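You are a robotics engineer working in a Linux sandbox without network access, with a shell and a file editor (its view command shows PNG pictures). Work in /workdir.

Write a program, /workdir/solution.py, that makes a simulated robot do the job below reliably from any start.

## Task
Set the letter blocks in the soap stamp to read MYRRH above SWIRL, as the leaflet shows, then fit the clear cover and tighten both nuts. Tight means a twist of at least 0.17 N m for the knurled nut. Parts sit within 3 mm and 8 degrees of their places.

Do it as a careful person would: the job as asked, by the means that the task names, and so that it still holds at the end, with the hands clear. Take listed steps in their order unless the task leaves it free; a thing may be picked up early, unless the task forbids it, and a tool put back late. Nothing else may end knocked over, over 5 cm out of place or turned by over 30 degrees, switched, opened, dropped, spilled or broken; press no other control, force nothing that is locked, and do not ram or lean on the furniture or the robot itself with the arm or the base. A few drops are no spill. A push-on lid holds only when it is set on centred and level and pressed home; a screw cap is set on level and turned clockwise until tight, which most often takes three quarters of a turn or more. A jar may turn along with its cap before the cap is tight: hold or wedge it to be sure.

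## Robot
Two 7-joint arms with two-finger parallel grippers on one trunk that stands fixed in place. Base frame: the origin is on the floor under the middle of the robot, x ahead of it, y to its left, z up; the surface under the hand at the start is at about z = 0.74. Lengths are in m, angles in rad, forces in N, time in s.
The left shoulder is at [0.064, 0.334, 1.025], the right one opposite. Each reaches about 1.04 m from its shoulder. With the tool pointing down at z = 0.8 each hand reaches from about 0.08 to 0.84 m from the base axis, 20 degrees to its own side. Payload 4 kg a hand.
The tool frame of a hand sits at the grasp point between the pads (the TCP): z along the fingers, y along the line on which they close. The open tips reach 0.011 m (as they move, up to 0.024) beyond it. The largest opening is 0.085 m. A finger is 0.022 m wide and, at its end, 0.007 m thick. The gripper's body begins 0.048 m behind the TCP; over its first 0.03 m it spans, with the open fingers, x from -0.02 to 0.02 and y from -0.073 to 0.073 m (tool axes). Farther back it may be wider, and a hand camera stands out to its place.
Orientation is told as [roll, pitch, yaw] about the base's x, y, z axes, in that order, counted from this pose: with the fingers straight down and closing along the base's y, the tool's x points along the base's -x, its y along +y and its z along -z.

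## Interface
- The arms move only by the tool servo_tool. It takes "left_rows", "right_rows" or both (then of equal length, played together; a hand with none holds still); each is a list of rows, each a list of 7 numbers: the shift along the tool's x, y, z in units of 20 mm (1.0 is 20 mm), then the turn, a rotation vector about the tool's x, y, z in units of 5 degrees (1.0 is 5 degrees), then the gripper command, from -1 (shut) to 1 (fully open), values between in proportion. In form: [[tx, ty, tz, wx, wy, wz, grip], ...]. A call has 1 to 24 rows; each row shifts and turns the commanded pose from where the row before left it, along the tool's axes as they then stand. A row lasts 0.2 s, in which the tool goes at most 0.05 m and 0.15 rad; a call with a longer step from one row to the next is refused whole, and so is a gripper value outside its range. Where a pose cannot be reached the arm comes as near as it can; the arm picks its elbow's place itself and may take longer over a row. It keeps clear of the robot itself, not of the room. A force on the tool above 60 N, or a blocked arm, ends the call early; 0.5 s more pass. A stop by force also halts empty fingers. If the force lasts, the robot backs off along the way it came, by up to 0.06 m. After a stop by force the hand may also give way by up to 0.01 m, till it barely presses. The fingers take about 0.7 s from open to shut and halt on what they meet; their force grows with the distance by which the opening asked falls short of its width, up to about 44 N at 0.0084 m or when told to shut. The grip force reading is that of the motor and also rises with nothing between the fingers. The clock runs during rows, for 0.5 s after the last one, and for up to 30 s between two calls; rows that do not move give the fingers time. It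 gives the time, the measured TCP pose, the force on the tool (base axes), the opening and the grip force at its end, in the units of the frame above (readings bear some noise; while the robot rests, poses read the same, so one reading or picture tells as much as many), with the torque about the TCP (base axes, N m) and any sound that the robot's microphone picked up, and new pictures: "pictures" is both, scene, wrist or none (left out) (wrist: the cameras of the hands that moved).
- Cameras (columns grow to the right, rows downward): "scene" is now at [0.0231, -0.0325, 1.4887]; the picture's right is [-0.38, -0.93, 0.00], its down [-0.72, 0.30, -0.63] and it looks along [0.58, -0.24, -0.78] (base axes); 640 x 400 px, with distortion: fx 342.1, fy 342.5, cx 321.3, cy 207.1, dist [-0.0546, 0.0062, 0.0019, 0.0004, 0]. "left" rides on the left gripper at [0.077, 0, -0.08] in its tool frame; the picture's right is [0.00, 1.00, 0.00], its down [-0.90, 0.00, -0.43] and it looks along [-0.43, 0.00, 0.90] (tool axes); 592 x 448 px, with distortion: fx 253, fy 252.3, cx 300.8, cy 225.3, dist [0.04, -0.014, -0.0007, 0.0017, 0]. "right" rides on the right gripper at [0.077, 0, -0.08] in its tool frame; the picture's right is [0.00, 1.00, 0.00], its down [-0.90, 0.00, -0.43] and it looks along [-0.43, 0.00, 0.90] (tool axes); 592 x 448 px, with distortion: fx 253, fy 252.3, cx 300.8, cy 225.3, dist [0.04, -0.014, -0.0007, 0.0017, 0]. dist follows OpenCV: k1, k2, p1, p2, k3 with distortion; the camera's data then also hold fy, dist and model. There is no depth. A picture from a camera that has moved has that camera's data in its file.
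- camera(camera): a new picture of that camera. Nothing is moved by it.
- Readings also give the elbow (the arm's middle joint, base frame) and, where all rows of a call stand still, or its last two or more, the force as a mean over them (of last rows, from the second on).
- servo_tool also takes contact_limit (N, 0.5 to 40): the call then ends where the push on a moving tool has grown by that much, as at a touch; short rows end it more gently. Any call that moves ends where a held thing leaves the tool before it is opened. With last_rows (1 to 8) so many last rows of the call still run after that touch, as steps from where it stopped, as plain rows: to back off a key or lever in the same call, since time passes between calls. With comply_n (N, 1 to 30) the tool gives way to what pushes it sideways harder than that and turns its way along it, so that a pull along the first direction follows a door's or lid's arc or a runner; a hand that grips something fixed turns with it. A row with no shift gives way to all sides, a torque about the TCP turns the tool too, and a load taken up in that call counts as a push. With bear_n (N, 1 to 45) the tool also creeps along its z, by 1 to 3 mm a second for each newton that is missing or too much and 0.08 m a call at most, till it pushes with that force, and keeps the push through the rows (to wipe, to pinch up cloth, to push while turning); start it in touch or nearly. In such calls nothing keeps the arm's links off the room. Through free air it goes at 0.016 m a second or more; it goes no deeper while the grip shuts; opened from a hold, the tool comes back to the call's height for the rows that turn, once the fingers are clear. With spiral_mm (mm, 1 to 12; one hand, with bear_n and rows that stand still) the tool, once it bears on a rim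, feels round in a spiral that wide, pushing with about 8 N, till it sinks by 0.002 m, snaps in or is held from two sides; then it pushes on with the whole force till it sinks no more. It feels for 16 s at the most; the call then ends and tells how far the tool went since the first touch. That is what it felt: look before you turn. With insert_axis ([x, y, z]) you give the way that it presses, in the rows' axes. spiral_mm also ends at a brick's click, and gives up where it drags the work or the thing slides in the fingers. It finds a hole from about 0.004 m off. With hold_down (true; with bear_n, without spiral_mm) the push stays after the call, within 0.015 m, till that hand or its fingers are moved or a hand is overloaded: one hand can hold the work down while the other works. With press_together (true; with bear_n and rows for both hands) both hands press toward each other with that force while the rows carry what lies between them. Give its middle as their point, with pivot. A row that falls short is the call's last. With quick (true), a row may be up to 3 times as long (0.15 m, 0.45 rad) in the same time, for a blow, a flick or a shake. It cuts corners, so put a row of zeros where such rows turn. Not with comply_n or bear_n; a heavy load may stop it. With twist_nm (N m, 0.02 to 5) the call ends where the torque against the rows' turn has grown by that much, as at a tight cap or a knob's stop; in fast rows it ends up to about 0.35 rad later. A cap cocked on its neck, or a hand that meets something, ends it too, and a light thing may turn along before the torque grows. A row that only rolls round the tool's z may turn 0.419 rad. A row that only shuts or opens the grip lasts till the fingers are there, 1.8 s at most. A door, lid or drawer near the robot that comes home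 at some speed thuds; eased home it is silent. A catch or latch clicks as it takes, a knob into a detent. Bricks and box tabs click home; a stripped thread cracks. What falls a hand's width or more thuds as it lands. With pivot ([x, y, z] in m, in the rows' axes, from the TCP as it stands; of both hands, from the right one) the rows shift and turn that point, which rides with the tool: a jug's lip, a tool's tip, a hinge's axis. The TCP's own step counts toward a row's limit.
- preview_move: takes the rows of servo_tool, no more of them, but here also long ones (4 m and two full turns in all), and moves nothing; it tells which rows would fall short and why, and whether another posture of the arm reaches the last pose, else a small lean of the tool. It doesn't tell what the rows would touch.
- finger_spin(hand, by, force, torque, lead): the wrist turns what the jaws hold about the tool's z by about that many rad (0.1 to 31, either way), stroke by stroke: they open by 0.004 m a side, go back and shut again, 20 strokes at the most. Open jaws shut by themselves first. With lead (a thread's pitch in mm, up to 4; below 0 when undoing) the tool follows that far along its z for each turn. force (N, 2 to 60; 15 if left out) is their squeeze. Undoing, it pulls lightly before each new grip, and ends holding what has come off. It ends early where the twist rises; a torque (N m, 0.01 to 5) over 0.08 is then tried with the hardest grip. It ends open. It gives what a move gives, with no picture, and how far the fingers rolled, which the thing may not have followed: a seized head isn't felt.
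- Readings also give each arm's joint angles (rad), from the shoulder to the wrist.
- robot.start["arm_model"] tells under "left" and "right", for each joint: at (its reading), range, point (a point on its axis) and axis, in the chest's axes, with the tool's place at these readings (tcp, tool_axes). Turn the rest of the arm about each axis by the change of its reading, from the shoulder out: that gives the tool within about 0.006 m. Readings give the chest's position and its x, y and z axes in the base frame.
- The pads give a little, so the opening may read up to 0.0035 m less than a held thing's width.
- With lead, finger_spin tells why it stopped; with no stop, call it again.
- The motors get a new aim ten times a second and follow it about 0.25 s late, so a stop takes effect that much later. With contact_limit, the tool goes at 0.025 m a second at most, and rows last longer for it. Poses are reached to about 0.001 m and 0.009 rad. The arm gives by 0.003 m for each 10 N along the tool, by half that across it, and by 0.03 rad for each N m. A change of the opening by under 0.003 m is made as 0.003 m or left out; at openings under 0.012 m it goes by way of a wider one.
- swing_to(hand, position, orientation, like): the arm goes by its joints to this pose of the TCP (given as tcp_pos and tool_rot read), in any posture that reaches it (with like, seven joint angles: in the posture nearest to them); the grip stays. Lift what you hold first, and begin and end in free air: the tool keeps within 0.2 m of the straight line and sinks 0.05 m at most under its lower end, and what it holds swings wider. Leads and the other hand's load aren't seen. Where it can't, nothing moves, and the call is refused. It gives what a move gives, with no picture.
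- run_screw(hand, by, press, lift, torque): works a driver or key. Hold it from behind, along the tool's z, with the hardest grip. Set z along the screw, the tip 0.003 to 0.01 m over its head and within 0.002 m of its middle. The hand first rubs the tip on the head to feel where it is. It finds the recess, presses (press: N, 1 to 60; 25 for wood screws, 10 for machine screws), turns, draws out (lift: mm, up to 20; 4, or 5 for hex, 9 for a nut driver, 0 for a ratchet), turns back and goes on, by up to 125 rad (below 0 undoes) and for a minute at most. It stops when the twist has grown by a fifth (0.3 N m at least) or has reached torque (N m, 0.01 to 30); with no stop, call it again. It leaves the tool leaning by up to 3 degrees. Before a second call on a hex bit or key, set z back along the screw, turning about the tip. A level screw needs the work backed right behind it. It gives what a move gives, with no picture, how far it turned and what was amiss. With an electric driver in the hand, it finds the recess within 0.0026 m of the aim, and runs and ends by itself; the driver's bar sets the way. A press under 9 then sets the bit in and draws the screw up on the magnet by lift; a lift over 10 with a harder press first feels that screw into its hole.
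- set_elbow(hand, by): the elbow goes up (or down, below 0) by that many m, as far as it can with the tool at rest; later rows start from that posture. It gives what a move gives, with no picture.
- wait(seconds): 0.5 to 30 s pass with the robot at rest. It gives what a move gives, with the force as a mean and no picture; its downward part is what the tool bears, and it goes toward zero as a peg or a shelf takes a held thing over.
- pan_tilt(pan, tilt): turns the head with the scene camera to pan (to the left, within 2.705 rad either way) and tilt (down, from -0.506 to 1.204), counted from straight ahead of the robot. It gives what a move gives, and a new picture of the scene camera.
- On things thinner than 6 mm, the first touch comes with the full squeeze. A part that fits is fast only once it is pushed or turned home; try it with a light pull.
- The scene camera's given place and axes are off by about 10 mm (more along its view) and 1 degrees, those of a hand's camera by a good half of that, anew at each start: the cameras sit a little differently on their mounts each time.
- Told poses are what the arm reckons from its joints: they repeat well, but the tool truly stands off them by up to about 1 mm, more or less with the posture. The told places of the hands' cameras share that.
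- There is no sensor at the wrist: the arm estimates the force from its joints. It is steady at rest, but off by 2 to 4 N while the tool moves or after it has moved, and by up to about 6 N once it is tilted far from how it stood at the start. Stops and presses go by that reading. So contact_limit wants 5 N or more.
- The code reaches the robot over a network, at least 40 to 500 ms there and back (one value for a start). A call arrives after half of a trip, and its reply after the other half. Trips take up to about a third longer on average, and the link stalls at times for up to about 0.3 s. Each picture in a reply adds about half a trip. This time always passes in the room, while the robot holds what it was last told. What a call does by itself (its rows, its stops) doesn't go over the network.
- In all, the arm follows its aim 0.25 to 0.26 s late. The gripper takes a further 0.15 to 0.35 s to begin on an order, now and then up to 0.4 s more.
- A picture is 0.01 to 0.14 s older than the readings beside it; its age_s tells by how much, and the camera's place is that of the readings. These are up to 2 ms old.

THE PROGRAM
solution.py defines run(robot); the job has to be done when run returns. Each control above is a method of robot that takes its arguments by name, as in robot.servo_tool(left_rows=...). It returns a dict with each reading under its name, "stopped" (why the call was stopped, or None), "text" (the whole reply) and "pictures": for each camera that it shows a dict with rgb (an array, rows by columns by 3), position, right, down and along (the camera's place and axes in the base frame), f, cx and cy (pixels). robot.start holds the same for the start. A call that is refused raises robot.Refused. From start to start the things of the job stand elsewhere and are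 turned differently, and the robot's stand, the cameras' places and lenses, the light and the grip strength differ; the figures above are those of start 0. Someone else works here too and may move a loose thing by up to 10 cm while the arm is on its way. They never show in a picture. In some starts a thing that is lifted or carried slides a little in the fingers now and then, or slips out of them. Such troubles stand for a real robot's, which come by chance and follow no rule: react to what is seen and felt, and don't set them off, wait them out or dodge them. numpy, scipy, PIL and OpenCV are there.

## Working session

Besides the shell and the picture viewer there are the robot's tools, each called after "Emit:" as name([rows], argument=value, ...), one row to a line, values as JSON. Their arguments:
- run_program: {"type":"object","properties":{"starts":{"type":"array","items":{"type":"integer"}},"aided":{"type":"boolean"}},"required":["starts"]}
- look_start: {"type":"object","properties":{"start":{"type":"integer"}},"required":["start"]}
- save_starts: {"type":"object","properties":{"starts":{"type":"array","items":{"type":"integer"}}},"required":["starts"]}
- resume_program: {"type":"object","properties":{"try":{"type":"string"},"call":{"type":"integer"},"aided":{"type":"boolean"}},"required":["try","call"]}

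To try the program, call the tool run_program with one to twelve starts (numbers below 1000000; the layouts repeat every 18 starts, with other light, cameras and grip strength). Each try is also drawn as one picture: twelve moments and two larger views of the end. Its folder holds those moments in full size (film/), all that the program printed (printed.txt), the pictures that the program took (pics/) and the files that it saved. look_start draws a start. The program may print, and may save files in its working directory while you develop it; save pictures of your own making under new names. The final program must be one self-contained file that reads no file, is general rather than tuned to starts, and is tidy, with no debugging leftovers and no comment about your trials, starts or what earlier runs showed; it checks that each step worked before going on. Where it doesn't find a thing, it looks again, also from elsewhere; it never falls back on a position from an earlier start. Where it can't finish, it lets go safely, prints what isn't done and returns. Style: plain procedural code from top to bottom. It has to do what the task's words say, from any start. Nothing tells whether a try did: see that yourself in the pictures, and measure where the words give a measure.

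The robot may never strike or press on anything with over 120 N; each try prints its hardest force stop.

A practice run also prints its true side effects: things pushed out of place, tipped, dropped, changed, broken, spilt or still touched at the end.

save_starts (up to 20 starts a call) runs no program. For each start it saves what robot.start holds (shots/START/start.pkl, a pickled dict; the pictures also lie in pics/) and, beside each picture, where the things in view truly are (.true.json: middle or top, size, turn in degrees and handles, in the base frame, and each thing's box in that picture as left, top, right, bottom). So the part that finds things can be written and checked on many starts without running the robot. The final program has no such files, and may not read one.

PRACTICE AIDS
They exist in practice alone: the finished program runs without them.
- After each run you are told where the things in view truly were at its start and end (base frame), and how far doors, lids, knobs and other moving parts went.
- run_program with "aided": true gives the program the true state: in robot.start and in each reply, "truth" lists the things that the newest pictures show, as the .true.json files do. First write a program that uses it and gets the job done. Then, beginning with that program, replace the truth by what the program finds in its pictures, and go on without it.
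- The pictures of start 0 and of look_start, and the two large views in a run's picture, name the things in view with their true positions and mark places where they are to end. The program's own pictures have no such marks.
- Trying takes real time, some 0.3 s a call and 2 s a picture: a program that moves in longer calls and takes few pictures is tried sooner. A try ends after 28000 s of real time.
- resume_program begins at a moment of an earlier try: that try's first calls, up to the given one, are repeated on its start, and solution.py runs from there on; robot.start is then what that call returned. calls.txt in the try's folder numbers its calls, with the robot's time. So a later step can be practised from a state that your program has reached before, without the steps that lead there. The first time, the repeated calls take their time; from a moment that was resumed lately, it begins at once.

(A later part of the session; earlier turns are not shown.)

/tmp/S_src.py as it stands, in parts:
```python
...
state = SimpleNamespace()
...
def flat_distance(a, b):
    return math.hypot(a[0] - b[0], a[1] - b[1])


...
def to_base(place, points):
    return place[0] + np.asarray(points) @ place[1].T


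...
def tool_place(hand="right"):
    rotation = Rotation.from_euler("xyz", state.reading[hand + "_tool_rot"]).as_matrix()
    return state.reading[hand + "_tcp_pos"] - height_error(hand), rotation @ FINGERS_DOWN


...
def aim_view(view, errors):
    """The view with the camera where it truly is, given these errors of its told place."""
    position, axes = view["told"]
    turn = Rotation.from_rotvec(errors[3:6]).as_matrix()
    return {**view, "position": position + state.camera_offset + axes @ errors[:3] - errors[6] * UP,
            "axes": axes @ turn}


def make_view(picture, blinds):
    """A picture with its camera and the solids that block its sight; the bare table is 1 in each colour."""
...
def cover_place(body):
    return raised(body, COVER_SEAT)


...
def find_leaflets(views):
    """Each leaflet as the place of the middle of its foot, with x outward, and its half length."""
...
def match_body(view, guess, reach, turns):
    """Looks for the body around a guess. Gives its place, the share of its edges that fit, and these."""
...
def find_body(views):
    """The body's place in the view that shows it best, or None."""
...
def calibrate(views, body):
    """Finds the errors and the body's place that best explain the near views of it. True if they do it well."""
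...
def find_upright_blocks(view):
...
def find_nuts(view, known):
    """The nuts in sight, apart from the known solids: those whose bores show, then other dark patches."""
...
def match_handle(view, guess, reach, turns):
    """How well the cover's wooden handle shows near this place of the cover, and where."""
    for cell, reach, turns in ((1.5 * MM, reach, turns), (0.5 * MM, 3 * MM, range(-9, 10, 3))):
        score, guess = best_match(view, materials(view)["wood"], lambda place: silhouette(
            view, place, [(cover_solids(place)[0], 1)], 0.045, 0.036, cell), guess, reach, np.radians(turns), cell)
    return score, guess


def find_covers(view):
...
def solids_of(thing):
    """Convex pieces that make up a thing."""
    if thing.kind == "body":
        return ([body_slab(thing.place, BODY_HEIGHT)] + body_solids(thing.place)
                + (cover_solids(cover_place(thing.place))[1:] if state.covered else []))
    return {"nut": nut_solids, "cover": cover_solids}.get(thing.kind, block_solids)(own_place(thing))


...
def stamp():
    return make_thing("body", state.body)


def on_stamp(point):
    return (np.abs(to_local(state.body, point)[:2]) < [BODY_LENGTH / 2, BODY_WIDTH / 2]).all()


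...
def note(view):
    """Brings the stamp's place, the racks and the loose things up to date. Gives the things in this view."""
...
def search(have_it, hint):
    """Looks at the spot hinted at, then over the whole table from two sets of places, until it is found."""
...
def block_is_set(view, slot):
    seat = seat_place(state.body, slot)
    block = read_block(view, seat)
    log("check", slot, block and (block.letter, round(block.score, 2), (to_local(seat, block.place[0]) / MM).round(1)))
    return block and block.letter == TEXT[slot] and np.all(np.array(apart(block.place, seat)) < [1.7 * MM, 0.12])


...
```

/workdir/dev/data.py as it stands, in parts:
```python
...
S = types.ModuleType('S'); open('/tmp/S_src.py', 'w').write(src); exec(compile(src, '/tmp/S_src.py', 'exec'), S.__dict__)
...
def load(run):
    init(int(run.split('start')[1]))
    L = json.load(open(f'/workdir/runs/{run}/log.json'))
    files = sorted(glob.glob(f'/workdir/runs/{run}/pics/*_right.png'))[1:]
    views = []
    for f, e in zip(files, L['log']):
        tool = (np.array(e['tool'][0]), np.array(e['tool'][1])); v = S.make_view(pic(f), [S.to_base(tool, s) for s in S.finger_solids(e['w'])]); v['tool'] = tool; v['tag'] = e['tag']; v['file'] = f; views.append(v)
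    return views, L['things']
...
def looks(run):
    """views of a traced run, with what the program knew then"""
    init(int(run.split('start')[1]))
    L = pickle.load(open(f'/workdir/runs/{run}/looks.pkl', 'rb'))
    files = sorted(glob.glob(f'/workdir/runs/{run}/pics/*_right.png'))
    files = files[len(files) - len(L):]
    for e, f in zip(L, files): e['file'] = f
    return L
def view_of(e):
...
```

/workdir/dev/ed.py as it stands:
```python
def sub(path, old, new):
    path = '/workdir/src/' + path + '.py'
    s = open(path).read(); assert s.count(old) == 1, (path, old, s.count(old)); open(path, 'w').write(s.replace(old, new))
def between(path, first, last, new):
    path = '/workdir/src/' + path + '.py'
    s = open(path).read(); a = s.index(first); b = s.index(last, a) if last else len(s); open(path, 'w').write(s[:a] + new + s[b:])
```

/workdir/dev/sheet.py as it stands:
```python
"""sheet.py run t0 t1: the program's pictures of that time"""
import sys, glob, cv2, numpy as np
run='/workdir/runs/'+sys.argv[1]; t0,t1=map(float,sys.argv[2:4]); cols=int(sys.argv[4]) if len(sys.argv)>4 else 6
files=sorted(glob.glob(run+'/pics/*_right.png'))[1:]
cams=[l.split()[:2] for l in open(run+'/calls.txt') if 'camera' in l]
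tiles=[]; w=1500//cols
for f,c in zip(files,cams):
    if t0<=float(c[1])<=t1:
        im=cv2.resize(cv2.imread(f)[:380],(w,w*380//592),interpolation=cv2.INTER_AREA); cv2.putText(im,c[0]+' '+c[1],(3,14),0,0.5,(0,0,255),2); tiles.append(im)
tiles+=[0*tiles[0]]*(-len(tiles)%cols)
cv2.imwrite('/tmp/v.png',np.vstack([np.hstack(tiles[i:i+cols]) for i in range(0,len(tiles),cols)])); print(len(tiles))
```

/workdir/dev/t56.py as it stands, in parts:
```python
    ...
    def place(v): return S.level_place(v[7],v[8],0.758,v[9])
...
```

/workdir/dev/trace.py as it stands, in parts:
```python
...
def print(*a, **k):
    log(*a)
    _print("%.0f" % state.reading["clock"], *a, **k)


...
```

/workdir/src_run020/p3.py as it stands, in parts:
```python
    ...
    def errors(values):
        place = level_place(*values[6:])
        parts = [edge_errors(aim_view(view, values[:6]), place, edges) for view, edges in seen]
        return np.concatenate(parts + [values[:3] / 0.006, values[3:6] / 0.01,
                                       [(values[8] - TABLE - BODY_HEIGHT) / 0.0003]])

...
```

```bash
cd /workdir/dev; cat > e61.py <<'E'
from ed import sub, between
sub('p2', '''    light = colours.mean(1)
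    grey = (np.ptp(colours, axis=1) < 0.25 * light) & (light > 0.5 * np.percentile(light, 80))
''', '''    light = colours.mean(1).clip(1)
    # The first view shows mostly bare table, which tells the colour cast.
    if state.cast is None:
        state.cast = np.median(colours / light[:, None], axis=0)
    grey = (np.ptp(colours / state.cast, axis=1) < 0.25 * light) & (light > 0.5 * np.percentile(light, 80))
''')
sub('p1', '''    state.aim = {hand: tool_place(hand) for hand in ("left", "right")}
    state.grip = {"left": 1.0, "right": 1.0}
''', '''    state.aim = {hand: tool_place(hand) for hand in ("left", "right")}
    state.grip, state.cast = {"left": 1.0, "right": 1.0}, None
''')
E
python3 e61.py
cat > t95.py <<'E'
"""the survey of saved runs, with harsher pictures"""
from data import *
cv2.setNumThreads(1)
np.set_printoptions(linewidth=200, suppress=True, precision=1)
out = []
S.log = lambda *a: out.append(a)
rng = np.random.default_rng(0)
def perturb(rgb, name, table):
    x = rgb.astype(np.float32); level = table.mean(); chroma = table / level
    if name == 'warm': x *= np.array([1.22, 0.99, 0.79]) / chroma
    if name == 'cold': x *= np.array([0.88, 1.0, 1.12]) / chroma
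    if name == 'green': x *= np.array([0.97, 1.08, 0.95]) / chroma
    if name == 'pink': x *= np.array([1.08, 0.92, 1.0]) / chroma
    if name == 'bright': x *= 215 / level
    if name == 'warmbright': x *= np.array([1.15, 0.99, 0.86]) / chroma * 195 / level
    if name == 'dark': x = x * 65 / level + rng.normal(0, 2.5, x.shape)
    if name == 'blur': x = cv2.GaussianBlur(x, (0, 0), 0.9)
    if name == 'noise': x = x + rng.normal(0, 5, x.shape)
    return x.clip(0, 255).round().astype(np.uint8)
def survey(run, name):
    L = [e for e in looks(run) if e['who'].startswith(('get_to', 'views_of'))][:14]
    views = []; table = None
    for e in L:
        pc = pic(e['file']); pc['position'] = e['told'][0]
        if table is None: table = np.median(pc['rgb'][100:280, 100:500].reshape(-1, 3), 0)
        pc['rgb'] = perturb(pc['rgb'], name, table)
        views.append({**S.make_view(pc, e['blinds']), 'mount': S.to_base(e['tool'], S.CAMERA_MOUNT)})
    st = S.state; views, near = views[:9], views[9:]
    st.leaflets = S.find_leaflets(views[-3:]); st.body = S.find_body(views)
    if not (st.body and S.calibrate(views + near, st.body)): return 'NO CALIBRATION %s' % (out[-1:],)
    cal = out[-1]
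    body, views = st.body, [S.aim_view(v, st.errors) for v in views]
    st.leaflets = S.find_leaflets(views[-3:]) or st.leaflets
    for v in views: S.note(v)
    return '%d %.2f h%.1f %s %s %s %s racks %d' % (cal[1], cal[2], st.errors[6] * 1e3, ''.join(sorted(t.letter for t in st.things if t.kind == 'block')), ''.join(sorted(t.letter for t in st.things if t.kind == 'spare')),
        ' '.join(sorted(t.kind[0] + ('' if t.rest == 'upright' else ':' + t.rest) for t in st.things if not t.letter)), [(int(f[0][0] * 1e3), int(f[0][1] * 1e3), int(h * 1e3)) for f, h in st.leaflets], st.racks.sum())
if __name__ == '__main__':
    names = sys.argv[1].split(',')
    for run in sys.argv[2:]:
        print(run)
        for name in names: print('   ', name.ljust(10), survey(run, name), flush=True)
E
N=none,warm,cold,green,pink,bright,warmbright,dark,blur,noise
(python3 t95.py $N 061_start4018 061_start4055 061_start4027 061_start2049 > /tmp/a0.txt 2>&1 &) ; python3 t95.py $N 061_start4071 061_start2030 061_start4039 061_start4041 > /tmp/a1.txt 2>&1; sleep 20; cat /tmp/a0.txt /tmp/a1.txt
```

```text
061_start4018
    none       8 0.34 h1.3 HILMRRRWY AENOTU b:face c n n [(752, -421, 212), (775, 120, 106)] racks 5488
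    warm       8 0.34 h1.3 HILMRRRWY AENOTU b:face c n n [(752, -420, 214), (775, 120, 106)] racks 5488
    cold       8 0.34 h1.3 HILMRRRWY AENOTU b:face c n n [(752, -421, 212), (775, 120, 106)] racks 5431
    green      8 0.34 h1.3 HILMRRRWY AENOTU b:face c n n [(752, -421, 212), (775, 120, 106)] racks 5488
    pink       8 0.34 h1.3 HILMRRRWY AENOTU b:face c n n [(752, -421, 212), (775, 120, 106)] racks 5488
    bright     8 0.34 h1.3 HILMRRRWY AEOTU b:face c n n [(752, -433, 201)] racks 5488
    warmbright 8 0.34 h1.3 HILMRRRWY AENOTU b:face c n n [(752, -424, 210), (775, 112, 89)] racks 5431
    dark       8 0.49 h1.3 HILMRRRWY AENOTU b:face c n n [(752, -422, 212), (775, 120, 106)] racks 5488
    blur       8 0.31 h1.3 HILMRRRWY AENOTU b:face c n n [(752, -422, 212), (775, 120, 106)] racks 5397
    noise      8 0.44 h1.3 HILMRRRWY AENOTU b:face c n n [(752, -422, 212), (775, 120, 106)] racks 5418
061_start4055
    none       11 0.32 h0.5 HILMRRRSWY AEOTU c n n [(816, -346, 216), (826, 121, 109)] racks 5175
    warm       11 0.33 h0.5 HILMRRRSWY AEOTU c n n [(816, -346, 216), (826, 121, 109)] racks 5175
    cold       11 0.32 h0.5 HILMRRRSWY AEOTU c n n [(816, -346, 216), (826, 121, 109)] racks 5175
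    green      11 0.33 h0.5 HILMRRRSWY AEOTU c n n [(816, -346, 216), (826, 121, 109)] racks 5175
    pink       11 0.34 h0.5 HILMRRRSWY AEOTU c n n [(816, -348, 217), (826, 121, 109)] racks 5175
    bright     11 0.33 h0.5 HILMRRRSWY AENOU c n n [(816, -352, 213), (826, 102, 89)] racks 5175
    warmbright 11 0.32 h0.5 HILMRRRSWY AENOTU c n n [(816, -353, 212), (825, 57, 44)] racks 5175
    dark       10 0.64 h0.5 HILMRRRSWY AEOTU c n n [(816, -348, 217), (826, 121, 109)] racks 5244
    blur       11 0.34 h0.4 HILMRRRSWY AEOTU c n n [(816, -346, 216), (826, 121, 109)] racks 5106
    noise      11 0.61 h0.6 HILMRRRSWY AEOTU c n n [(816, -348, 217), (826, 121, 109)] racks 5175
061_start4027
    none       7 0.55 h2.7 HILMRRRSWY NOTU c n n [(766, -279, 219), (773, 198, 29)] racks 4019
    warm       7 0.55 h2.7 HILMRRSWY NOTU c n n [(766, -287, 217)] racks 4019
    cold       7 0.59 h2.7 HILMRRRSWY NOTU c n n [(766, -279, 219), (773, 198, 29)] racks 4020
    green      7 0.56 h2.7 HILMRRRSWY ENOTU c n n [(766, -279, 219), (773, 198, 29)] racks 3634
    pink       7 0.54 h2.7 HILMRRRSWY AENOTU c n n [(766, -279, 219), (773, 198, 29)] racks 3982
    bright     7 0.57 h2.7 HILMRRRSWY AENOTU c n n [(766, -279, 219), (773, 198, 29)] racks 3663
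    warmbright 7 0.55 h2.7 HILMRRRSWY AENOTU c n n [(766, -279, 219), (773, 198, 29)] racks 3700
    dark       7 0.81 h2.8 HILMRRRSWY AENOTU c n n [(766, -282, 216), (774, 198, 29)] racks 5102
    blur       7 0.56 h2.6 HILMRRRSWY NOTU c n n [(766, -278, 217), (774, 198, 29)] racks 3597
    noise      7 0.71 h2.7 HILMRRRSWY ENOTU c n n [(766, -279, 219), (774, 198, 29)] racks 4057
061_start2049
    none       8 0.41 h2.8 HILMRRRSWY AENOTU c n n [(765, -309, 219), (775, 149, 82)] racks 5472
    warm       8 0.42 h2.8 HILMRRRSWY AENOTU c n n [(765, -309, 219), (774, 149, 82)] racks 5545
    cold       8 0.41 h2.8 HILMRRRSWY AENOTU c n n [(765, -309, 219), (775, 149, 82)] racks 5545
    green      8 0.41 h2.8 HILMRRRSWY AENOTU c n n [(765, -309, 219), (775, 149, 82)] racks 5472
    pink       8 0.42 h2.8 HILMRRRSWY AENOTU c n n [(765, -309, 219), (774, 149, 82)] racks 5545
    bright     8 0.43 h2.8 HILMRRRSWY AENOTU c n n [(764, -317, 214), (775, 149, 82)] racks 5472
    warmbright 8 0.41 h2.8 HILMRRRSWY AENOTU c n n [(764, -317, 214)] racks 5472
    dark       8 0.63 h2.8 HILMRRRSWY AENOTU c n n [(765, -309, 219), (774, 149, 82)] racks 5545
    blur       8 0.43 h2.7 HILMRRRSWY AENOTU c n n [(765, -309, 219), (775, 149, 82)] racks 5434
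    noise      8 0.65 h2.8 HILMRRRSWY AENOTU c n n [(765, -309, 219), (775, 149, 82)] racks 5545
061_start4071
    none       7 0.26 h1.6 HILMRRRSWY AENOTU c n n [(765, -328, 219), (775, 144, 79)] racks 5149
    warm       7 0.26 h1.6 HILMRRRSWY AENOTU c n n [(765, -328, 219), (774, 144, 79)] racks 5149
    cold       7 0.28 h1.6 HILMRRRSWY AENOTU c n n [(765, -328, 219), (774, 144, 79)] racks 5149
    green      7 0.27 h1.6 HILMRRRSWY AENOTU c n n [(765, -328, 219), (774, 144, 79)] racks 5149
    pink       7 0.27 h1.6 HILMRRRSWY AENOTU c n n [(765, -328, 219), (774, 144, 79)] racks 5149
    bright     7 0.71 h1.7 HILMRRRSWY AENOTU c n n [(765, -328, 219), (774, 144, 79)] racks 5149
    warmbright 7 0.29 h1.6 HILMRRRSWY AENOTU c n n [(765, -333, 214), (775, 149, 74)] racks 5149
    dark       7 0.53 h1.6 HILMRRRSWY AENOTU c n n [(765, -328, 219), (774, 144, 79)] racks 5149
    blur       7 0.29 h1.6 HILMRRRSWY AENOTU c n n [(765, -328, 219), (774, 144, 79)] racks 5114
    noise      7 0.46 h1.6 HILMRRRSWY AENOTU c n n [(765, -328, 219), (774, 144, 79)] racks 5186
061_start2030
    none       8 0.61 h0.7 HILMRRRSWY AEU c n n [(829, -337, 217), (825, 148, 83)] racks 5076
    warm       8 0.63 h0.7 HILRRRSWY AE c n n [(829, -325, 201), (825, 148, 83)] racks 5076
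    cold       8 0.73 h0.7 HILMRRRSWY AEU c n n [(829, -335, 219), (825, 148, 83)] racks 5148
    green      8 0.66 h0.7 HILMRRRSWY AEU c n n [(829, -335, 219), (825, 148, 83)] racks 5040
    pink       8 0.61 h0.7 HILMRRRSWY AEU c n n [(829, -335, 219), (825, 148, 83)] racks 5076
    bright     8 0.61 h0.7 HILMRRRSWY AEU c n n [(829, -337, 217), (825, 148, 83)] racks 5076
    warmbright 8 0.62 h0.7 HILMRRRSWY AEU c n n [(829, -337, 217), (825, 148, 83)] racks 5076
    dark       8 0.86 h0.8 HILMRRRSWY AEU c n n [(829, -335, 219), (824, 148, 83)] racks 5217
    blur       8 0.64 h0.6 HILMRRRSWY AEU c n n [(829, -335, 219), (825, 148, 83)] racks 5004
    noise      8 0.72 h0.7 HILMRRRSWY AEU c n n [(829, -337, 217), (825, 148, 83)] racks 5145
061_start4039
    none       9 0.39 h2.0 HILMRRRSWY AENOTU c n n [(787, -449, 209), (774, 123, 109)] racks 5320
    warm       9 0.39 h2.0 HILMRRRSWY AENOTU c n n [(787, -449, 209), (774, 123, 109)] racks 5320
    cold       9 0.40 h2.0 HILMRRRSWY AENOTU c n n [(787, -449, 209), (774, 123, 109)] racks 5282
    green      9 0.39 h2.0 HILMRRRSWY AENOTU c n n [(787, -449, 209), (774, 123, 109)] racks 5320
    pink       9 0.39 h2.0 HILMRRRSWY AENOTU c n n [(787, -449, 209), (774, 123, 109)] racks 5320
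    bright     9 0.48 h2.0 HILMRRRSW AENOTU b:top c n n [(787, -447, 211), (774, 123, 109)] racks 5282
    warmbright 9 0.39 h2.0 HILMRRRSW AENOTU b:top c n n [(787, -450, 211)] racks 5244
    dark       9 0.63 h1.9 HILMRRRSWY AENOTU c n n [(787, -449, 209), (774, 123, 109)] racks 5320
    blur       9 0.41 h1.9 HILMRRRSWY AENOTU c n n [(787, -449, 209), (774, 123, 109)] racks 5175
    noise      9 0.58 h2.0 HILMRRRSWY AENOTU c n n [(787, -449, 209), (774, 123, 109)] racks 5282
061_start4041
    none       6 0.31 h1.1 HILMRRRSWY AENOTU c n n [(758, -223, 211), (776, 196, 28)] racks 5146
    warm       6 0.31 h1.1 HILMRRRSWY AENOTU c n n [(758, -223, 211), (775, 196, 28)] racks 5146
    cold       6 0.31 h1.1 HILMRRRSWY AENOTU c n n [(758, -223, 211), (776, 196, 28)] racks 5214
    green      6 0.31 h1.1 HILMRRRSWY AENOTU c n n [(758, -223, 211), (776, 196, 28)] racks 5214
    pink       6 0.31 h1.1 HILMRRRSWY AENOTU c n n [(758, -223, 211), (776, 196, 28)] racks 5214
    bright     6 0.39 h1.0 HILMRRRSWY AENOTU c n n [(758, -223, 210), (775, 196, 28), (899, -551, 20)] racks 5176
    warmbright 6 0.31 h1.1 ILMRRRSWY ENOTU b:top c n n [(758, -226, 207)] racks 5146
    dark       6 0.64 h1.1 HILMRRRSWY AENOTU c n n [(758, -223, 211), (776, 196, 28)] racks 5353
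    blur       6 0.33 h1.0 HILMRRRSWY ENOTU c n n [(758, -222, 209), (776, 196, 28), (898, -553, 21)] racks 5070
    noise      6 0.57 h1.1 HILMRRRSWY AENOTU c n n [(758, -225, 212), (776, 196, 28)] racks 5244
```

```bash
cd /workdir/dev; cat > t96.py <<'E'
"""the close looks of saved runs, with harsher pictures"""
from t95 import *
import data, collections
def views(run, name):
    L = looks(run); table = np.median(pic(L[0]['file'])['rgb'][100:280, 100:500].reshape(-1, 3), 0)
    data.pic = lambda f: {**pic(f), 'rgb': perturb(pic(f)['rgb'], name, table)}
    view_of(L[0])
    st = pickle.loads(__import__('zlib').decompress(open(sorted(glob.glob(f'/workdir/runs/{run}/state_*.pkl'))[0], 'rb').read()))
    S.state.camera_offset = st['camera_offset']
    for e in L[14:]:
        yield e, view_of(e)
def results(run, name):
    res = []
    for e, v in views(run, name):
        who = e['who'].split('<')[0]; st = S.state
        body, share, _ = S.match_body(v, st.body, 8e-3, range(-6, 7, 3)) if who in ('bring_over', 'set_block', 'tighten_nut', 'fit_cover') else (None, 1, 0)
        if body is not None: res.append((e['clock'], 'body', share > 0.45, body[0], share))
        if who == 'take':
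            found = S.find_upright_blocks(v) + S.find_nuts(v, S.solids_of(S.stamp())) + S.find_covers(v)
            tip = e['tool'][0] + e['tool'][1][:, 2] * (e['tool'][0][2] - 0.76) / -e['tool'][1][2, 2]
            found = [t for t in found if S.flat_distance(t.place[0], tip) < 0.015 and not S.on_stamp(tip)]
            res.append((e['clock'], 'take', found and (found[0].kind, found[0].letter, found[0].rest), found[0].place[0] if found else np.zeros(3), found and found[0].score))
        if who == 'set_block':
            st.body = body; res.append((e['clock'], 'set', bool(S.block_is_set(v, st.filled[-1])), np.zeros(3), out[-1][2]))
        if e['who'].startswith('look_over<fit_cover') and not st.covered:
            for slot in range(10): res.append((e['clock'], 'proof%d' % slot, bool(S.block_is_set(v, slot)), np.zeros(3), out[-1][2]))
        if who == 'fit_cover':
            st.body = body; score, place = S.match_handle(v, S.cover_place(body), 6e-3, [0]); res.append((e['clock'], 'cover', score > 0.7, place[0], score))
    return res
for run in sys.argv[2:]:
    base = results(run, 'none'); print(run, len(base), [(r[0], r[1]) for r in base if not r[2]])
    for name in sys.argv[1].split(','):
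        R = results(run, name)
        print('   ', name.ljust(10), [(int(b[0]), b[1], b[2], r[2], r[4]) if b[2] != r[2] else (int(b[0]), b[1], 'off %.1f' % (np.linalg.norm(b[3] - r[3]) * 1e3)) for b, r in zip(base, R) if b[2] != r[2] or np.linalg.norm(b[3] - r[3]) > 4e-4], flush=True)
E
N=warm,cold,bright,warmbright,dark,blur,noise
(python3 t96.py $N 061_start4055 061_start4027 061_start2049 > /tmp/a0.txt 2>&1 &) ; python3 t96.py $N 061_start4071 061_start2030 061_start4039 > /tmp/a1.txt 2>&1; sleep 20; cat /tmp/a0.txt /tmp/a1.txt | cut -c1-900
```

```text
061_start4055 65 [(528.9, 'take'), (848.5, 'take')]
    warm       []
    cold       []
    bright     []
    warmbright []
    dark       [(503, 'take', 'off 0.5')]
    blur       []
    noise      []
061_start4027 64 [(440.8, 'take'), (722.0, 'take')]
    warm       []
    cold       []
    bright     []
    warmbright []
    dark       [(419, 'take', 'off 0.5')]
    blur       []
    noise      []
061_start2049 64 [(435.6, 'take'), (724.5, 'take')]
    warm       []
    cold       []
    bright     []
    warmbright []
    dark       []
    blur       []
061_start4071 64 [(430.7, 'take'), (714.7, 'take')]
    warm       []
    cold       []
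    bright     []
    warmbright []
    dark       []
    blur       []
    noise      [(409, 'take', 'off 0.4')]
061_start2030 67 [(477.1, 'take'), (782.0, 'take')]
    warm       [(453, 'take', 'off 0.4')]
    cold       []
    bright     []
    warmbright []
    dark       [(453, 'take', 'off 0.9')]
    blur       [(143, 'set', True, False, None), (355, 'set', True, False, None)]
    noise      []
061_start4039 64 [(454.8, 'take'), (759.3, 'take')]
    warm       []
    cold       []
    bright     []
    warmbright []
    dark       []
    blur       []
    noise      []
```

```bash
cd /workdir; awk '$1>235 && $1<275' runs/061_start311/trace.txt | cut -c1-170; echo; awk '$1>290 && $1<335' runs/061_start4041/trace.txt | cut -c1-170; echo;  awk '$1>170 && $1<215' runs/061_start2049/trace.txt | cut -c1-170; echo; awk '$1>535 && $1<680' runs/061_start4041/trace.txt | cut -c1-200
cd dev; cat > t97.py <<'E'
from data import *
rows = []
for d in glob.glob('/workdir/shots/*'):
    k = int(d.split('/')[-1]); st = pickle.load(open(d + '/start.pkl', 'rb'))
    g = cv2.GaussianBlur(st['pictures']['right']['rgb'].astype(np.float32).mean(2), (0, 0), 0.5)
    m = np.hypot(cv2.Sobel(g, cv2.CV_32F, 1, 0), cv2.Sobel(g, cv2.CV_32F, 0, 1)) / 8
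    c = cv2.dilate(g, np.ones((9, 9))) - cv2.erode(g, np.ones((9, 9)))
    sel = (m >= cv2.dilate(m, np.ones((3, 3)))) & (c > 0.5 * g.mean())
    rows.append((np.percentile((m / c.clip(1))[sel], 85).round(3), k, int(np.median(g))))
rows.sort(); print([(float(a), b, c) for a, b, c in rows[:10]]); print([(float(a), b, c) for a, b, c in rows[-4:]], [(float(r[0]), r[1]) for r in rows if r[1] in (2030, 4027, 2056, 4018)], rows[len(rows) // 2])
E
python3 t97.py
```

```text
  238.4 down [-0.2  0.1  0.9] [0.0, 0.1, 1.0]
  242.4 refit 1.0 [0.0002 0.0007]
  242.4 check 4 ('H', 0.95, array([0.1, 0.1, 0. ]))
  242.4 >set_block S
  242.4 >take block S upright [ 0.5653 -0.7492  0.7685] 135 s0.94 turn 0.00 lean 0.20 room 0.039
  252.5 Trying again to set S in socket 6: the fingers did not close on the part as they should.
  257.1 >search ('find_stamp', array([ 0.617, -0.432,  0.758]))
  260.8 >set_block S
  263.1 refit 1.0 [0.0004 0.0003]
  263.1 check 5 None
  263.1 >take block S upright [ 0.6151 -0.7275  0.7685] 134 s0.93 turn 0.00 lean 0.20 room 0.010
  272.8 >put_down block

  306.0 Trying again to set W in socket 7: the fingers did not close on the part as they should.
  317.5 >search ('find_stamp', array([ 0.368, -0.116,  0.758]))
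  322.1 nut [ 0.4687 -0.2204  0.756 ] upright 0 [1.1, 0.74, 0.82, 0.65]
  322.1 >set_block W
  328.7 refit 1.0 [0.0002 0.0003]
  328.7 check 6 None
  328.7 >take block W upright [ 0.6663 -0.5603  0.7685] 126 s0.96 turn 3.14 lean 0.00 room 0.020

  188.6 Trying again to set R in socket 4: the fingers did not close on the part as they should.
  200.8 >search ('find_stamp', array([ 0.542, -0.355,  0.758]))
  204.2 nut [ 0.4323 -0.5399  0.756 ] upright 0 [1.06, 0.82, 0.83, 0.63]
  204.2 nut [ 0.4333 -0.1779  0.756 ] upright 0 [0.94, 0.74, 0.79, 0.68]
  204.2 >set_block R
  206.8 refit 1.0 [0.0003 0.0004]
  206.8 check 3 None
  206.8 >take block R upright [ 0.3878 -0.5224  0.7685] 113 s0.94 turn 0.00 lean 0.00 room 0.015
  210.1 nut [ 0.4321 -0.5411  0.756 ] upright 0 [1.04, 0.66, 0.6, 0.65]

  540.7 nut [ 0.4691 -0.2209  0.756 ] upright 0 [1.09, 0.7, 0.64, 0.65]
  540.7 >take nut  upright [ 0.4691 -0.2209  0.756 ] 0 s1.09 turn 3.67 lean 0.00 room 0.015
  547.9 nut [ 0.5875 -0.2217  0.756 ] upright 0 [1.07, 0.66, 0.58, 0.66]
  547.9 nut [ 0.47   -0.2203  0.756 ] upright 0 [1.01, 0.66, 0.68, 0.54]
  562.9 carried 27 0 [-0.3 -0.3 -0.1] 0.004 [ 0.9  0.6  1.1  2.2 -0.8  0.8 -1.5]
  562.9 refit 1.0 [0.0006 0.0017]
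  575.4 left 0.07 [-1.9, -1.4, -1.9] 41.3
  575.4 refit 1.0 [0.0003 0.    ]
  577.3 above [ 0.6 -0.1 -0.4]
  580.6 down [ 0.1 -0.5 -1.2] [-1.1, -0.3, -0.6]
  580.6 STOPPED the grip shut on nothing [0.3888, -0.2755, 0.8296]
  600.4 spin 1.047 the grip shut on nothing [ 0.3888     -0.2755      0.82853644] 0.099 0.0
  600.4 >unscrew 
  600.4 Trying again to tighten nut 1: the nut did not come tight on the cover.
  618.0 >search ('find_stamp', array([ 0.386, -0.22 ,  0.758]))
  630.3 nut [ 0.5872 -0.2226  0.756 ] upright 0 [1.07, 0.73, 0.82, 0.77]
  630.3 >tighten_nut 
  630.3 >rescue ('nut', array([ 0.386, -0.278,  0.817]))
  637.5 stray [ 0.379 -0.262  0.774] 0.86
  640.5 stray [ 0.38  -0.264  0.774] 0.86
  646.0 pinch [ 0.3792 -0.2607  0.8076] -70.0 0.04
  651.6 pinched [ 0.3792 -0.2603  0.8071] 0.0264
  654.2 >put_down nut
  657.1 carried 7 0 [ 0.2 -0.1  0. ] 0.003 [ 0.1  0.5  0.1  2.2 -0.1  0.4  2.3]
  671.7 nut [ 0.3906 -0.3418  0.7527] cone 96 [0.65, 1.0, 0.79, 0.54]
  671.7 >raise_up nut  cone [ 0.3906 -0.3418  0.7527] 96 s1.00
  674.4 nut [ 0.3909 -0.3414  0.7527] cone 96 [0.65, 1.0, 0.81, 0.53]
  674.4 >take nut  cone [ 0.3909 -0.3414  0.7527] 96 s1.00 turn 0.00 lean 0.00 room 0.030
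[(0.30399999022483826, 6, 93), (0.3160000145435333, 2030, 172), (0.3179999887943268, 2046, 147), (0.3230000138282776, 4043, 107), (0.32499998807907104, 2003, 106), (0.32499998807907104, 2004, 136), (0.32499998807907104, 2043, 118), (0.3269999921321869, 4044, 117), (0.328000009059906, 4010, 133), (0.328000009059906, 4048, 119)]
[(0.45100000500679016, 2012, 125), (0.45399999618530273, 16, 133), (0.4580000042915344, 2053, 144), (0.45899999141693115, 4040, 153)] [(0.3160000145435333, 2030), (0.33000001311302185, 4027), (0.4180000126361847, 2056), (0.4390000104904175, 4018)] (np.float32(0.392), 4004, 129)
```

```bash
cd /workdir; awk '$1>150 && $1<190' runs/061_start2049/trace.txt | cut -c1-170; grep -h -B2 -A1 " down " runs/061_start4041/trace.txt | tail -22 | cut -c1-150; python3 dev/sheet.py 061_start4041 545 645 3
```

```text
  159.0 carried 19 0 [-0.4  0.1 -0.2] 0.003 [-0.2  0.7 -0.2  1.6  0.2  0.8  1.5]
  159.0 refit 0.99 [0.0006 0.0023]
  160.6 above [0.1 0.4 0.3]
  164.0 down [0.5 0.2 0.9] [-0.5, -1.2, -0.7]
  168.0 refit 0.98 [0.0003 0.0001]
  168.0 check 2 ('R', 0.96, array([-0.2,  0.2,  0. ]))
  168.0 >set_block R
  168.0 >take block R upright [ 0.6798 -0.523   0.7685] 160 s0.95 turn 3.14 lean 0.00 room 0.018
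  188.6 Trying again to set R in socket 4: the fingers did not close on the part as they should.
  471.8 down [ 0.3 -0.1  0.8] [0.1, 0.4, -0.4]
  476.5 refit 0.99 [0.001  0.0038]
--
  502.5 refit 0.97 [0.0003 0.0005]
  504.5 above [ 0.2 -0.1 -0.5]
  509.0 down [-0.2  0.4  0.2] [-0.1, -0.2, -0.7]
  513.7 refit 0.98 [0.0005 0.0012]
--
  575.4 refit 1.0 [0.0003 0.    ]
  577.3 above [ 0.6 -0.1 -0.4]
  580.6 down [ 0.1 -0.5 -1.2] [-1.1, -0.3, -0.6]
  580.6 STOPPED the grip shut on nothing [0.3888, -0.2755, 0.8296]
--
  760.6 refit 1.0 [0.0005 0.003 ]
  762.7 above [ 0.4 -0.  -0. ]
  765.0 down [ 0.  -0.4  6.3] [-0.8, -1.2, 2.2]
  783.2 spiral [-0.9 -3.1  0.5]
--
 1079.0 refit 1.0 [0.0002 0.0023]
 1081.0 above [-0.2  0.3 -0.4]
 1084.0 down [-0.1 -0.2  0.5] [-0.6, -0.7, 0.2]
 1143.5 spin 12.566 None [ 0.3858     -0.2784      0.81583644] -1.637 0.0372
9
```

View /tmp/v.png

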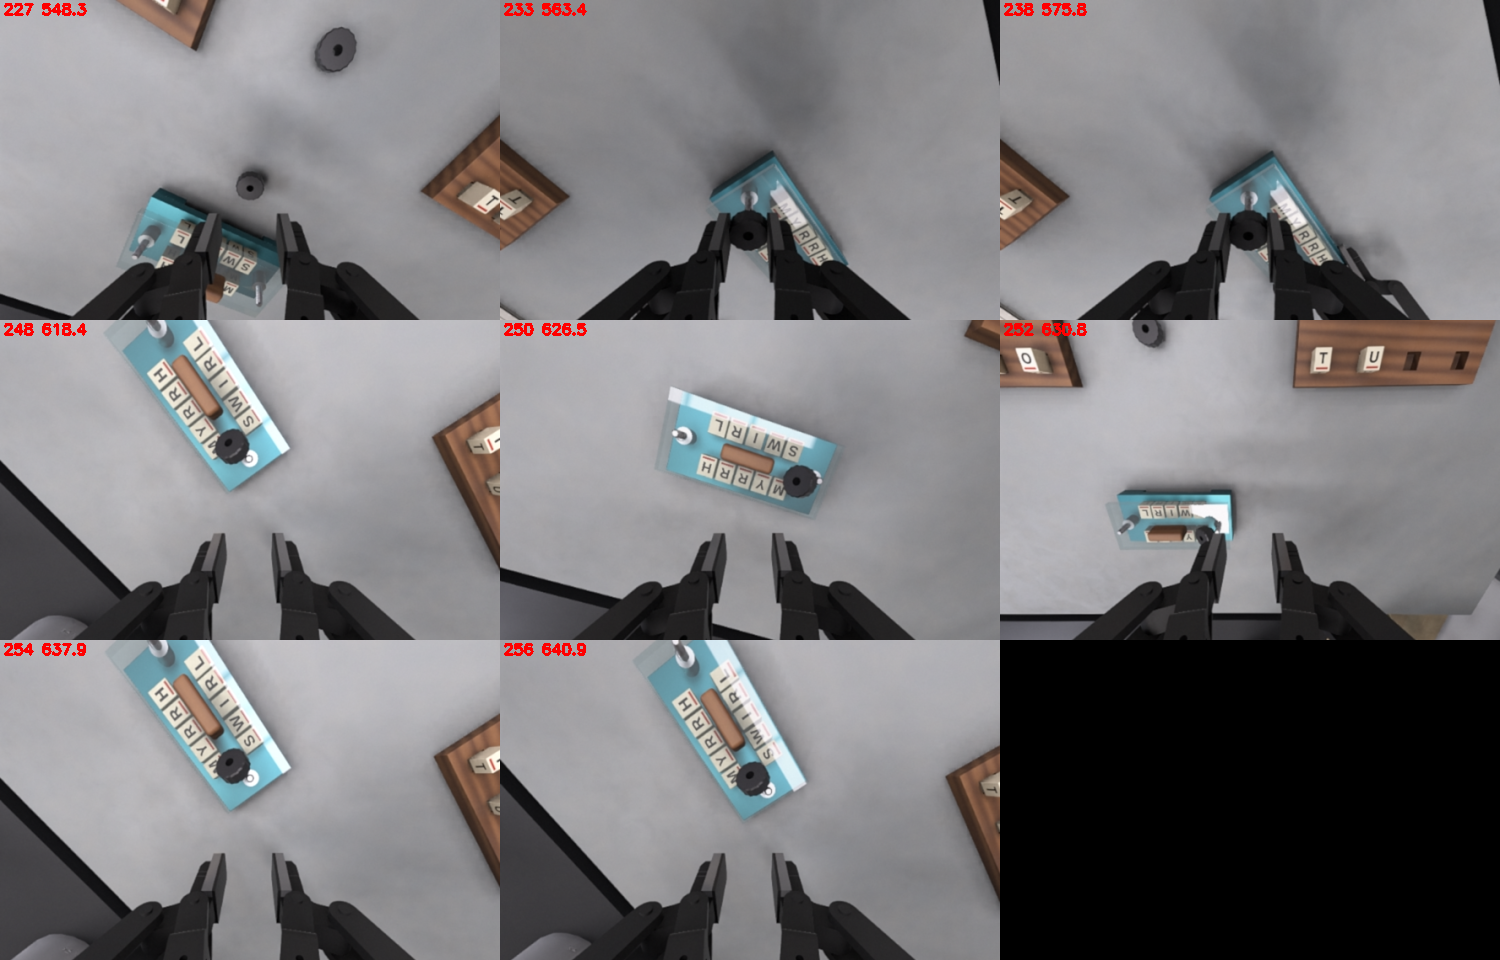

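```bash
cd /workdir/dev; cat > t98.py <<'E'
import glob, re, numpy as np
np.set_printoptions(linewidth=200, suppress=True, precision=1)
n = 0; downs = []
for p in sorted(glob.glob('/workdir/runs/0[456]*/trace.txt')):
    if int(p.split('/')[-2][:3]) < 41: continue
    L = open(p).read().splitlines()
    for i, l in enumerate(L):
        if l[8:].startswith('left 0.'):
            seg = L[i:i + 7]
            d = [s for s in seg if s[8:].startswith('down')]
            if not d: continue
            n += 1
            v = np.array(re.search(r'\[(.*?)\]', d[0]).group(1).split(), float); downs.append(v[2])
            sp = [s for s in seg if s[8:].startswith('spiral')]
            before = [s for s in L[max(0, i - 14):i] if '>take nut' in s]
            raised = any('raise_up nut' in s for s in L[:i])
            if sp or not -0.3 < v[2] < 1.6:
                w = np.array(re.search(r'\[(.*?)\]', sp[0]).group(1).split(), float) if sp else v
                print(p.split('/')[-2].ljust(17), l[:7], 'down', v, 'spiral' if sp else '-', 'tool x %.1f y %.1f z %.1f' % (w[:2] @ [-0.56, -0.83], w[:2] @ [-0.83, 0.56], w[2]), raised, before[-1][24:] if before else '', [s[8:60] for s in seg if 'STOPPED' in s or 'Trying' in s])
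print(n, np.percentile(downs, [5, 25, 50, 75]))
E
python3 t98.py
```

```text
041_start30         453.8 down [ 0.  -0.4  1.7] - tool x 0.3 y -0.2 z 1.7 False ht [ 0.6928 -0.1171  0.756 ] 0 s0.88 turn 3.67 lean 0.00 room 0.022 []
041_start32         927.5 down [ 0.4 -0.1  7. ] spiral tool x 2.5 y 1.8 z 1.0 False ht [ 0.5858 -0.3848  0.756 ] 0 s1.04 turn 3.14 lean 0.00 room 0.040 []
041_start32        1222.4 down [-0.4  0.6  6.2] spiral tool x 2.3 y 2.9 z 0.1 False ht [ 0.7324 -0.5443  0.756 ] 0 s1.05 turn 3.67 lean 0.00 room 0.020 []
041_start39         852.8 down [-0.  -0.4  5.7] spiral tool x 0.2 y 1.9 z 0.4 False ht [ 0.5841 -0.4206  0.756 ] 0 s1.05 turn 3.14 lean 0.00 room 0.013 []
045_start2031       723.8 down [ 0.3 -0.1  6.4] spiral tool x 2.7 y 1.7 z 0.5 False ht [ 0.4324 -0.5413  0.756 ] 0 s1.03 turn 3.67 lean 0.00 room 0.070 []
045_start42         717.7 down [-0.1 -0.6  1.6] - tool x 0.6 y -0.3 z 1.6 False ht [ 0.3923 -0.3002  0.756 ] 0 s1.10 turn 4.19 lean 0.00 room 0.011 []
045_start46         604.5 down [ 0.4 -0.1  6.4] spiral tool x 1.1 y 0.2 z 0.5 False ht [ 0.4774 -0.0568  0.756 ] 0 s1.09 turn 3.67 lean 0.00 room 0.080 []
049_start222224    1021.8 down [0.4 0.3 6.6] spiral tool x 2.6 y 0.9 z 0.7 False ht [ 0.5843 -0.3799  0.756 ] 0 s1.06 turn 3.14 lean 0.00 room 0.042 []
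049_start73         902.1 down [0.2 0.1 6.4] spiral tool x 2.3 y -0.6 z -0.5 True ht [ 0.5866 -0.3183  0.756 ] 0 s1.04 turn 3.14 lean 0.00 room 0.049 []
049_start86         706.3 down [-0.2 -0.3  5.6] spiral tool x -0.6 y 1.6 z -0.3 False ht [ 0.5857 -0.3809  0.756 ] 0 s1.06 turn 3.14 lean 0.00 room 0.041 []
049_start86        1015.1 down [ 0.8 -0.4  6.8] spiral tool x 2.1 y 1.6 z 0.8 False ht [ 0.7293 -0.5425  0.756 ] 0 s1.03 turn 3.67 lean 0.00 room 0.017 []
053_start118       1081.7 down [-0.4  0.8  6.9] spiral tool x -0.5 y 0.1 z 0.7 False ht [ 0.4702 -0.2125  0.756 ] 0 s1.10 turn 3.14 lean 0.00 room 0.037 []
053_start124        725.4 down [-0.3 -0.4  1.9] - tool x 0.5 y 0.0 z 1.9 False ht [ 0.7385 -0.1217  0.756 ] 0 s1.08 turn 3.67 lean 0.00 room 0.032 []
053_start140        873.5 down [0.  0.3 6.1] spiral tool x -0.9 y 1.5 z 0.3 False ht [ 0.5004 -0.3166  0.756 ] 0 s1.08 turn 3.14 lean 0.00 room 0.067 []
053_start91        1499.3 down [-0.2 -0.6 -0.7] - tool x 0.6 y -0.2 z -0.7 False ht [ 0.4708 -0.5712  0.756 ] 0 s0.94 turn 3.67 lean 0.00 room 0.080 []
054_start126        968.7 down [-0.4 -0.5  1.9] - tool x 0.6 y 0.1 z 1.9 False ht [ 0.7363 -0.1244  0.756 ] 0 s0.87 turn 5.76 lean 0.00 room 0.017 []
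054_start128       1388.9 down [-0.   0.4  6. ] spiral tool x 3.1 y -0.6 z -3.5 False ht [ 0.4089 -0.6498  0.756 ] 0 s1.10 turn 3.67 lean 0.00 room 0.088 []
054_start133        854.9 down [0.1 0.9 6.6] spiral tool x 0.4 y -0.1 z 0.5 False ht [ 0.3525 -0.5881  0.756 ] 0 s0.92 turn 3.67 lean 0.00 room 0.117 []
054_start134        775.2 down [-0.6  0.2  6.3] spiral tool x 0.7 y 0.4 z 0.6 False ht [ 0.4916 -0.248   0.756 ] 0 s1.10 turn 3.67 lean 0.00 room 0.033 []
054_start134       1124.3 down [-0.6 -0.2  6.3] spiral tool x 2.2 y 1.7 z 0.1 False ht [ 0.5432 -0.2203  0.756 ] 0 s1.09 turn 3.14 lean 0.00 room 0.052 []
054_start138        977.2 down [-0.   0.   6.3] spiral tool x 2.8 y 1.0 z 0.4 False ht [ 0.6136 -0.3209  0.756 ] 0 s1.05 turn 3.14 lean 0.00 room 0.021 []
054_start139       1093.3 down [0.3 0.1 6.8] spiral tool x 0.3 y 0.1 z 0.7 False ht [ 0.4303 -0.1118  0.756 ] 0 s0.99 turn 3.67 lean 0.00 room 0.019 []
054_start141        997.1 down [ 0.4 -1.1  6. ] spiral tool x 0.4 y -2.4 z 0.2 False ht [ 0.433  -0.5403  0.756 ] 0 s0.96 turn 3.67 lean 0.00 room 0.077 []
054_start143        870.5 down [0.6 0.1 5.6] spiral tool x -1.2 y 1.4 z 0.0 False ht [ 0.3577 -0.1409  0.756 ] 0 s1.01 turn 4.19 lean 0.00 room 0.010 []
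061_start2030       549.3 down [ 0.1 -0.6 -2.1] - tool x 0.4 y -0.4 z -2.1 False ht [ 0.5847 -0.3815  0.756 ] 0 s1.06 turn 3.14 lean 0.00 room 0.041 []
061_start2047       510.8 down [0.3 0.5 6.3] spiral tool x 2.8 y 1.5 z 0.3 False ht [ 0.4217 -0.0605  0.756 ] 0 s1.01 turn 3.67 lean 0.00 room 0.037 []
061_start2047       801.1 down [-0.1  0.8  6.2] spiral tool x 2.0 y 1.2 z 0.1 False ht [ 0.6923 -0.3698  0.756 ] 0 s1.05 turn 3.67 lean 0.00 room 0.028 []
061_start2049       489.1 down [0.5 0.2 6.1] spiral tool x 0.0 y 0.0 z 0.1 False ht [ 0.4324 -0.1766  0.756 ] 0 s1.09 turn 4.19 lean 0.00 room 0.029 []
061_start2056       594.0 down [ 0.1 -0.1  7.3] spiral tool x 1.1 y 0.2 z 1.1 False ht [ 0.6331 -0.0553  0.756 ] 0 s0.86 turn 3.67 lean 0.00 room 0.026 []
061_start2056       927.5 down [ 0.3 -0.7  7.2] spiral tool x 0.8 y -1.0 z 1.3 False ht [ 0.4648 -0.5612  0.756 ] 0 s1.09 turn 1.57 lean 0.00 room 0.028 []
061_start311        631.6 down [0.5 0.1 6. ] spiral tool x -0.8 y 1.7 z -0.3 False ht [ 0.5556 -0.0345  0.756 ] 0 s1.10 turn 3.67 lean 0.00 room 0.044 []
061_start4041       575.4 down [ 0.1 -0.5 -1.2] - tool x 0.4 y -0.4 z -1.2 False ht [ 0.4691 -0.2209  0.756 ] 0 s1.09 turn 3.67 lean 0.00 room 0.015 ['STOPPED the grip shut on nothing [0.3888, -0.2755, 0']
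061_start4041       760.6 down [ 0.  -0.4  6.3] spiral tool x 3.1 y -1.0 z 0.5 True ht [ 0.448  -0.3603  0.756 ] 0 s1.08 turn 2.09 lean 0.00 room 0.050 []
123 [0.1 0.5 0.7 1.5]
```

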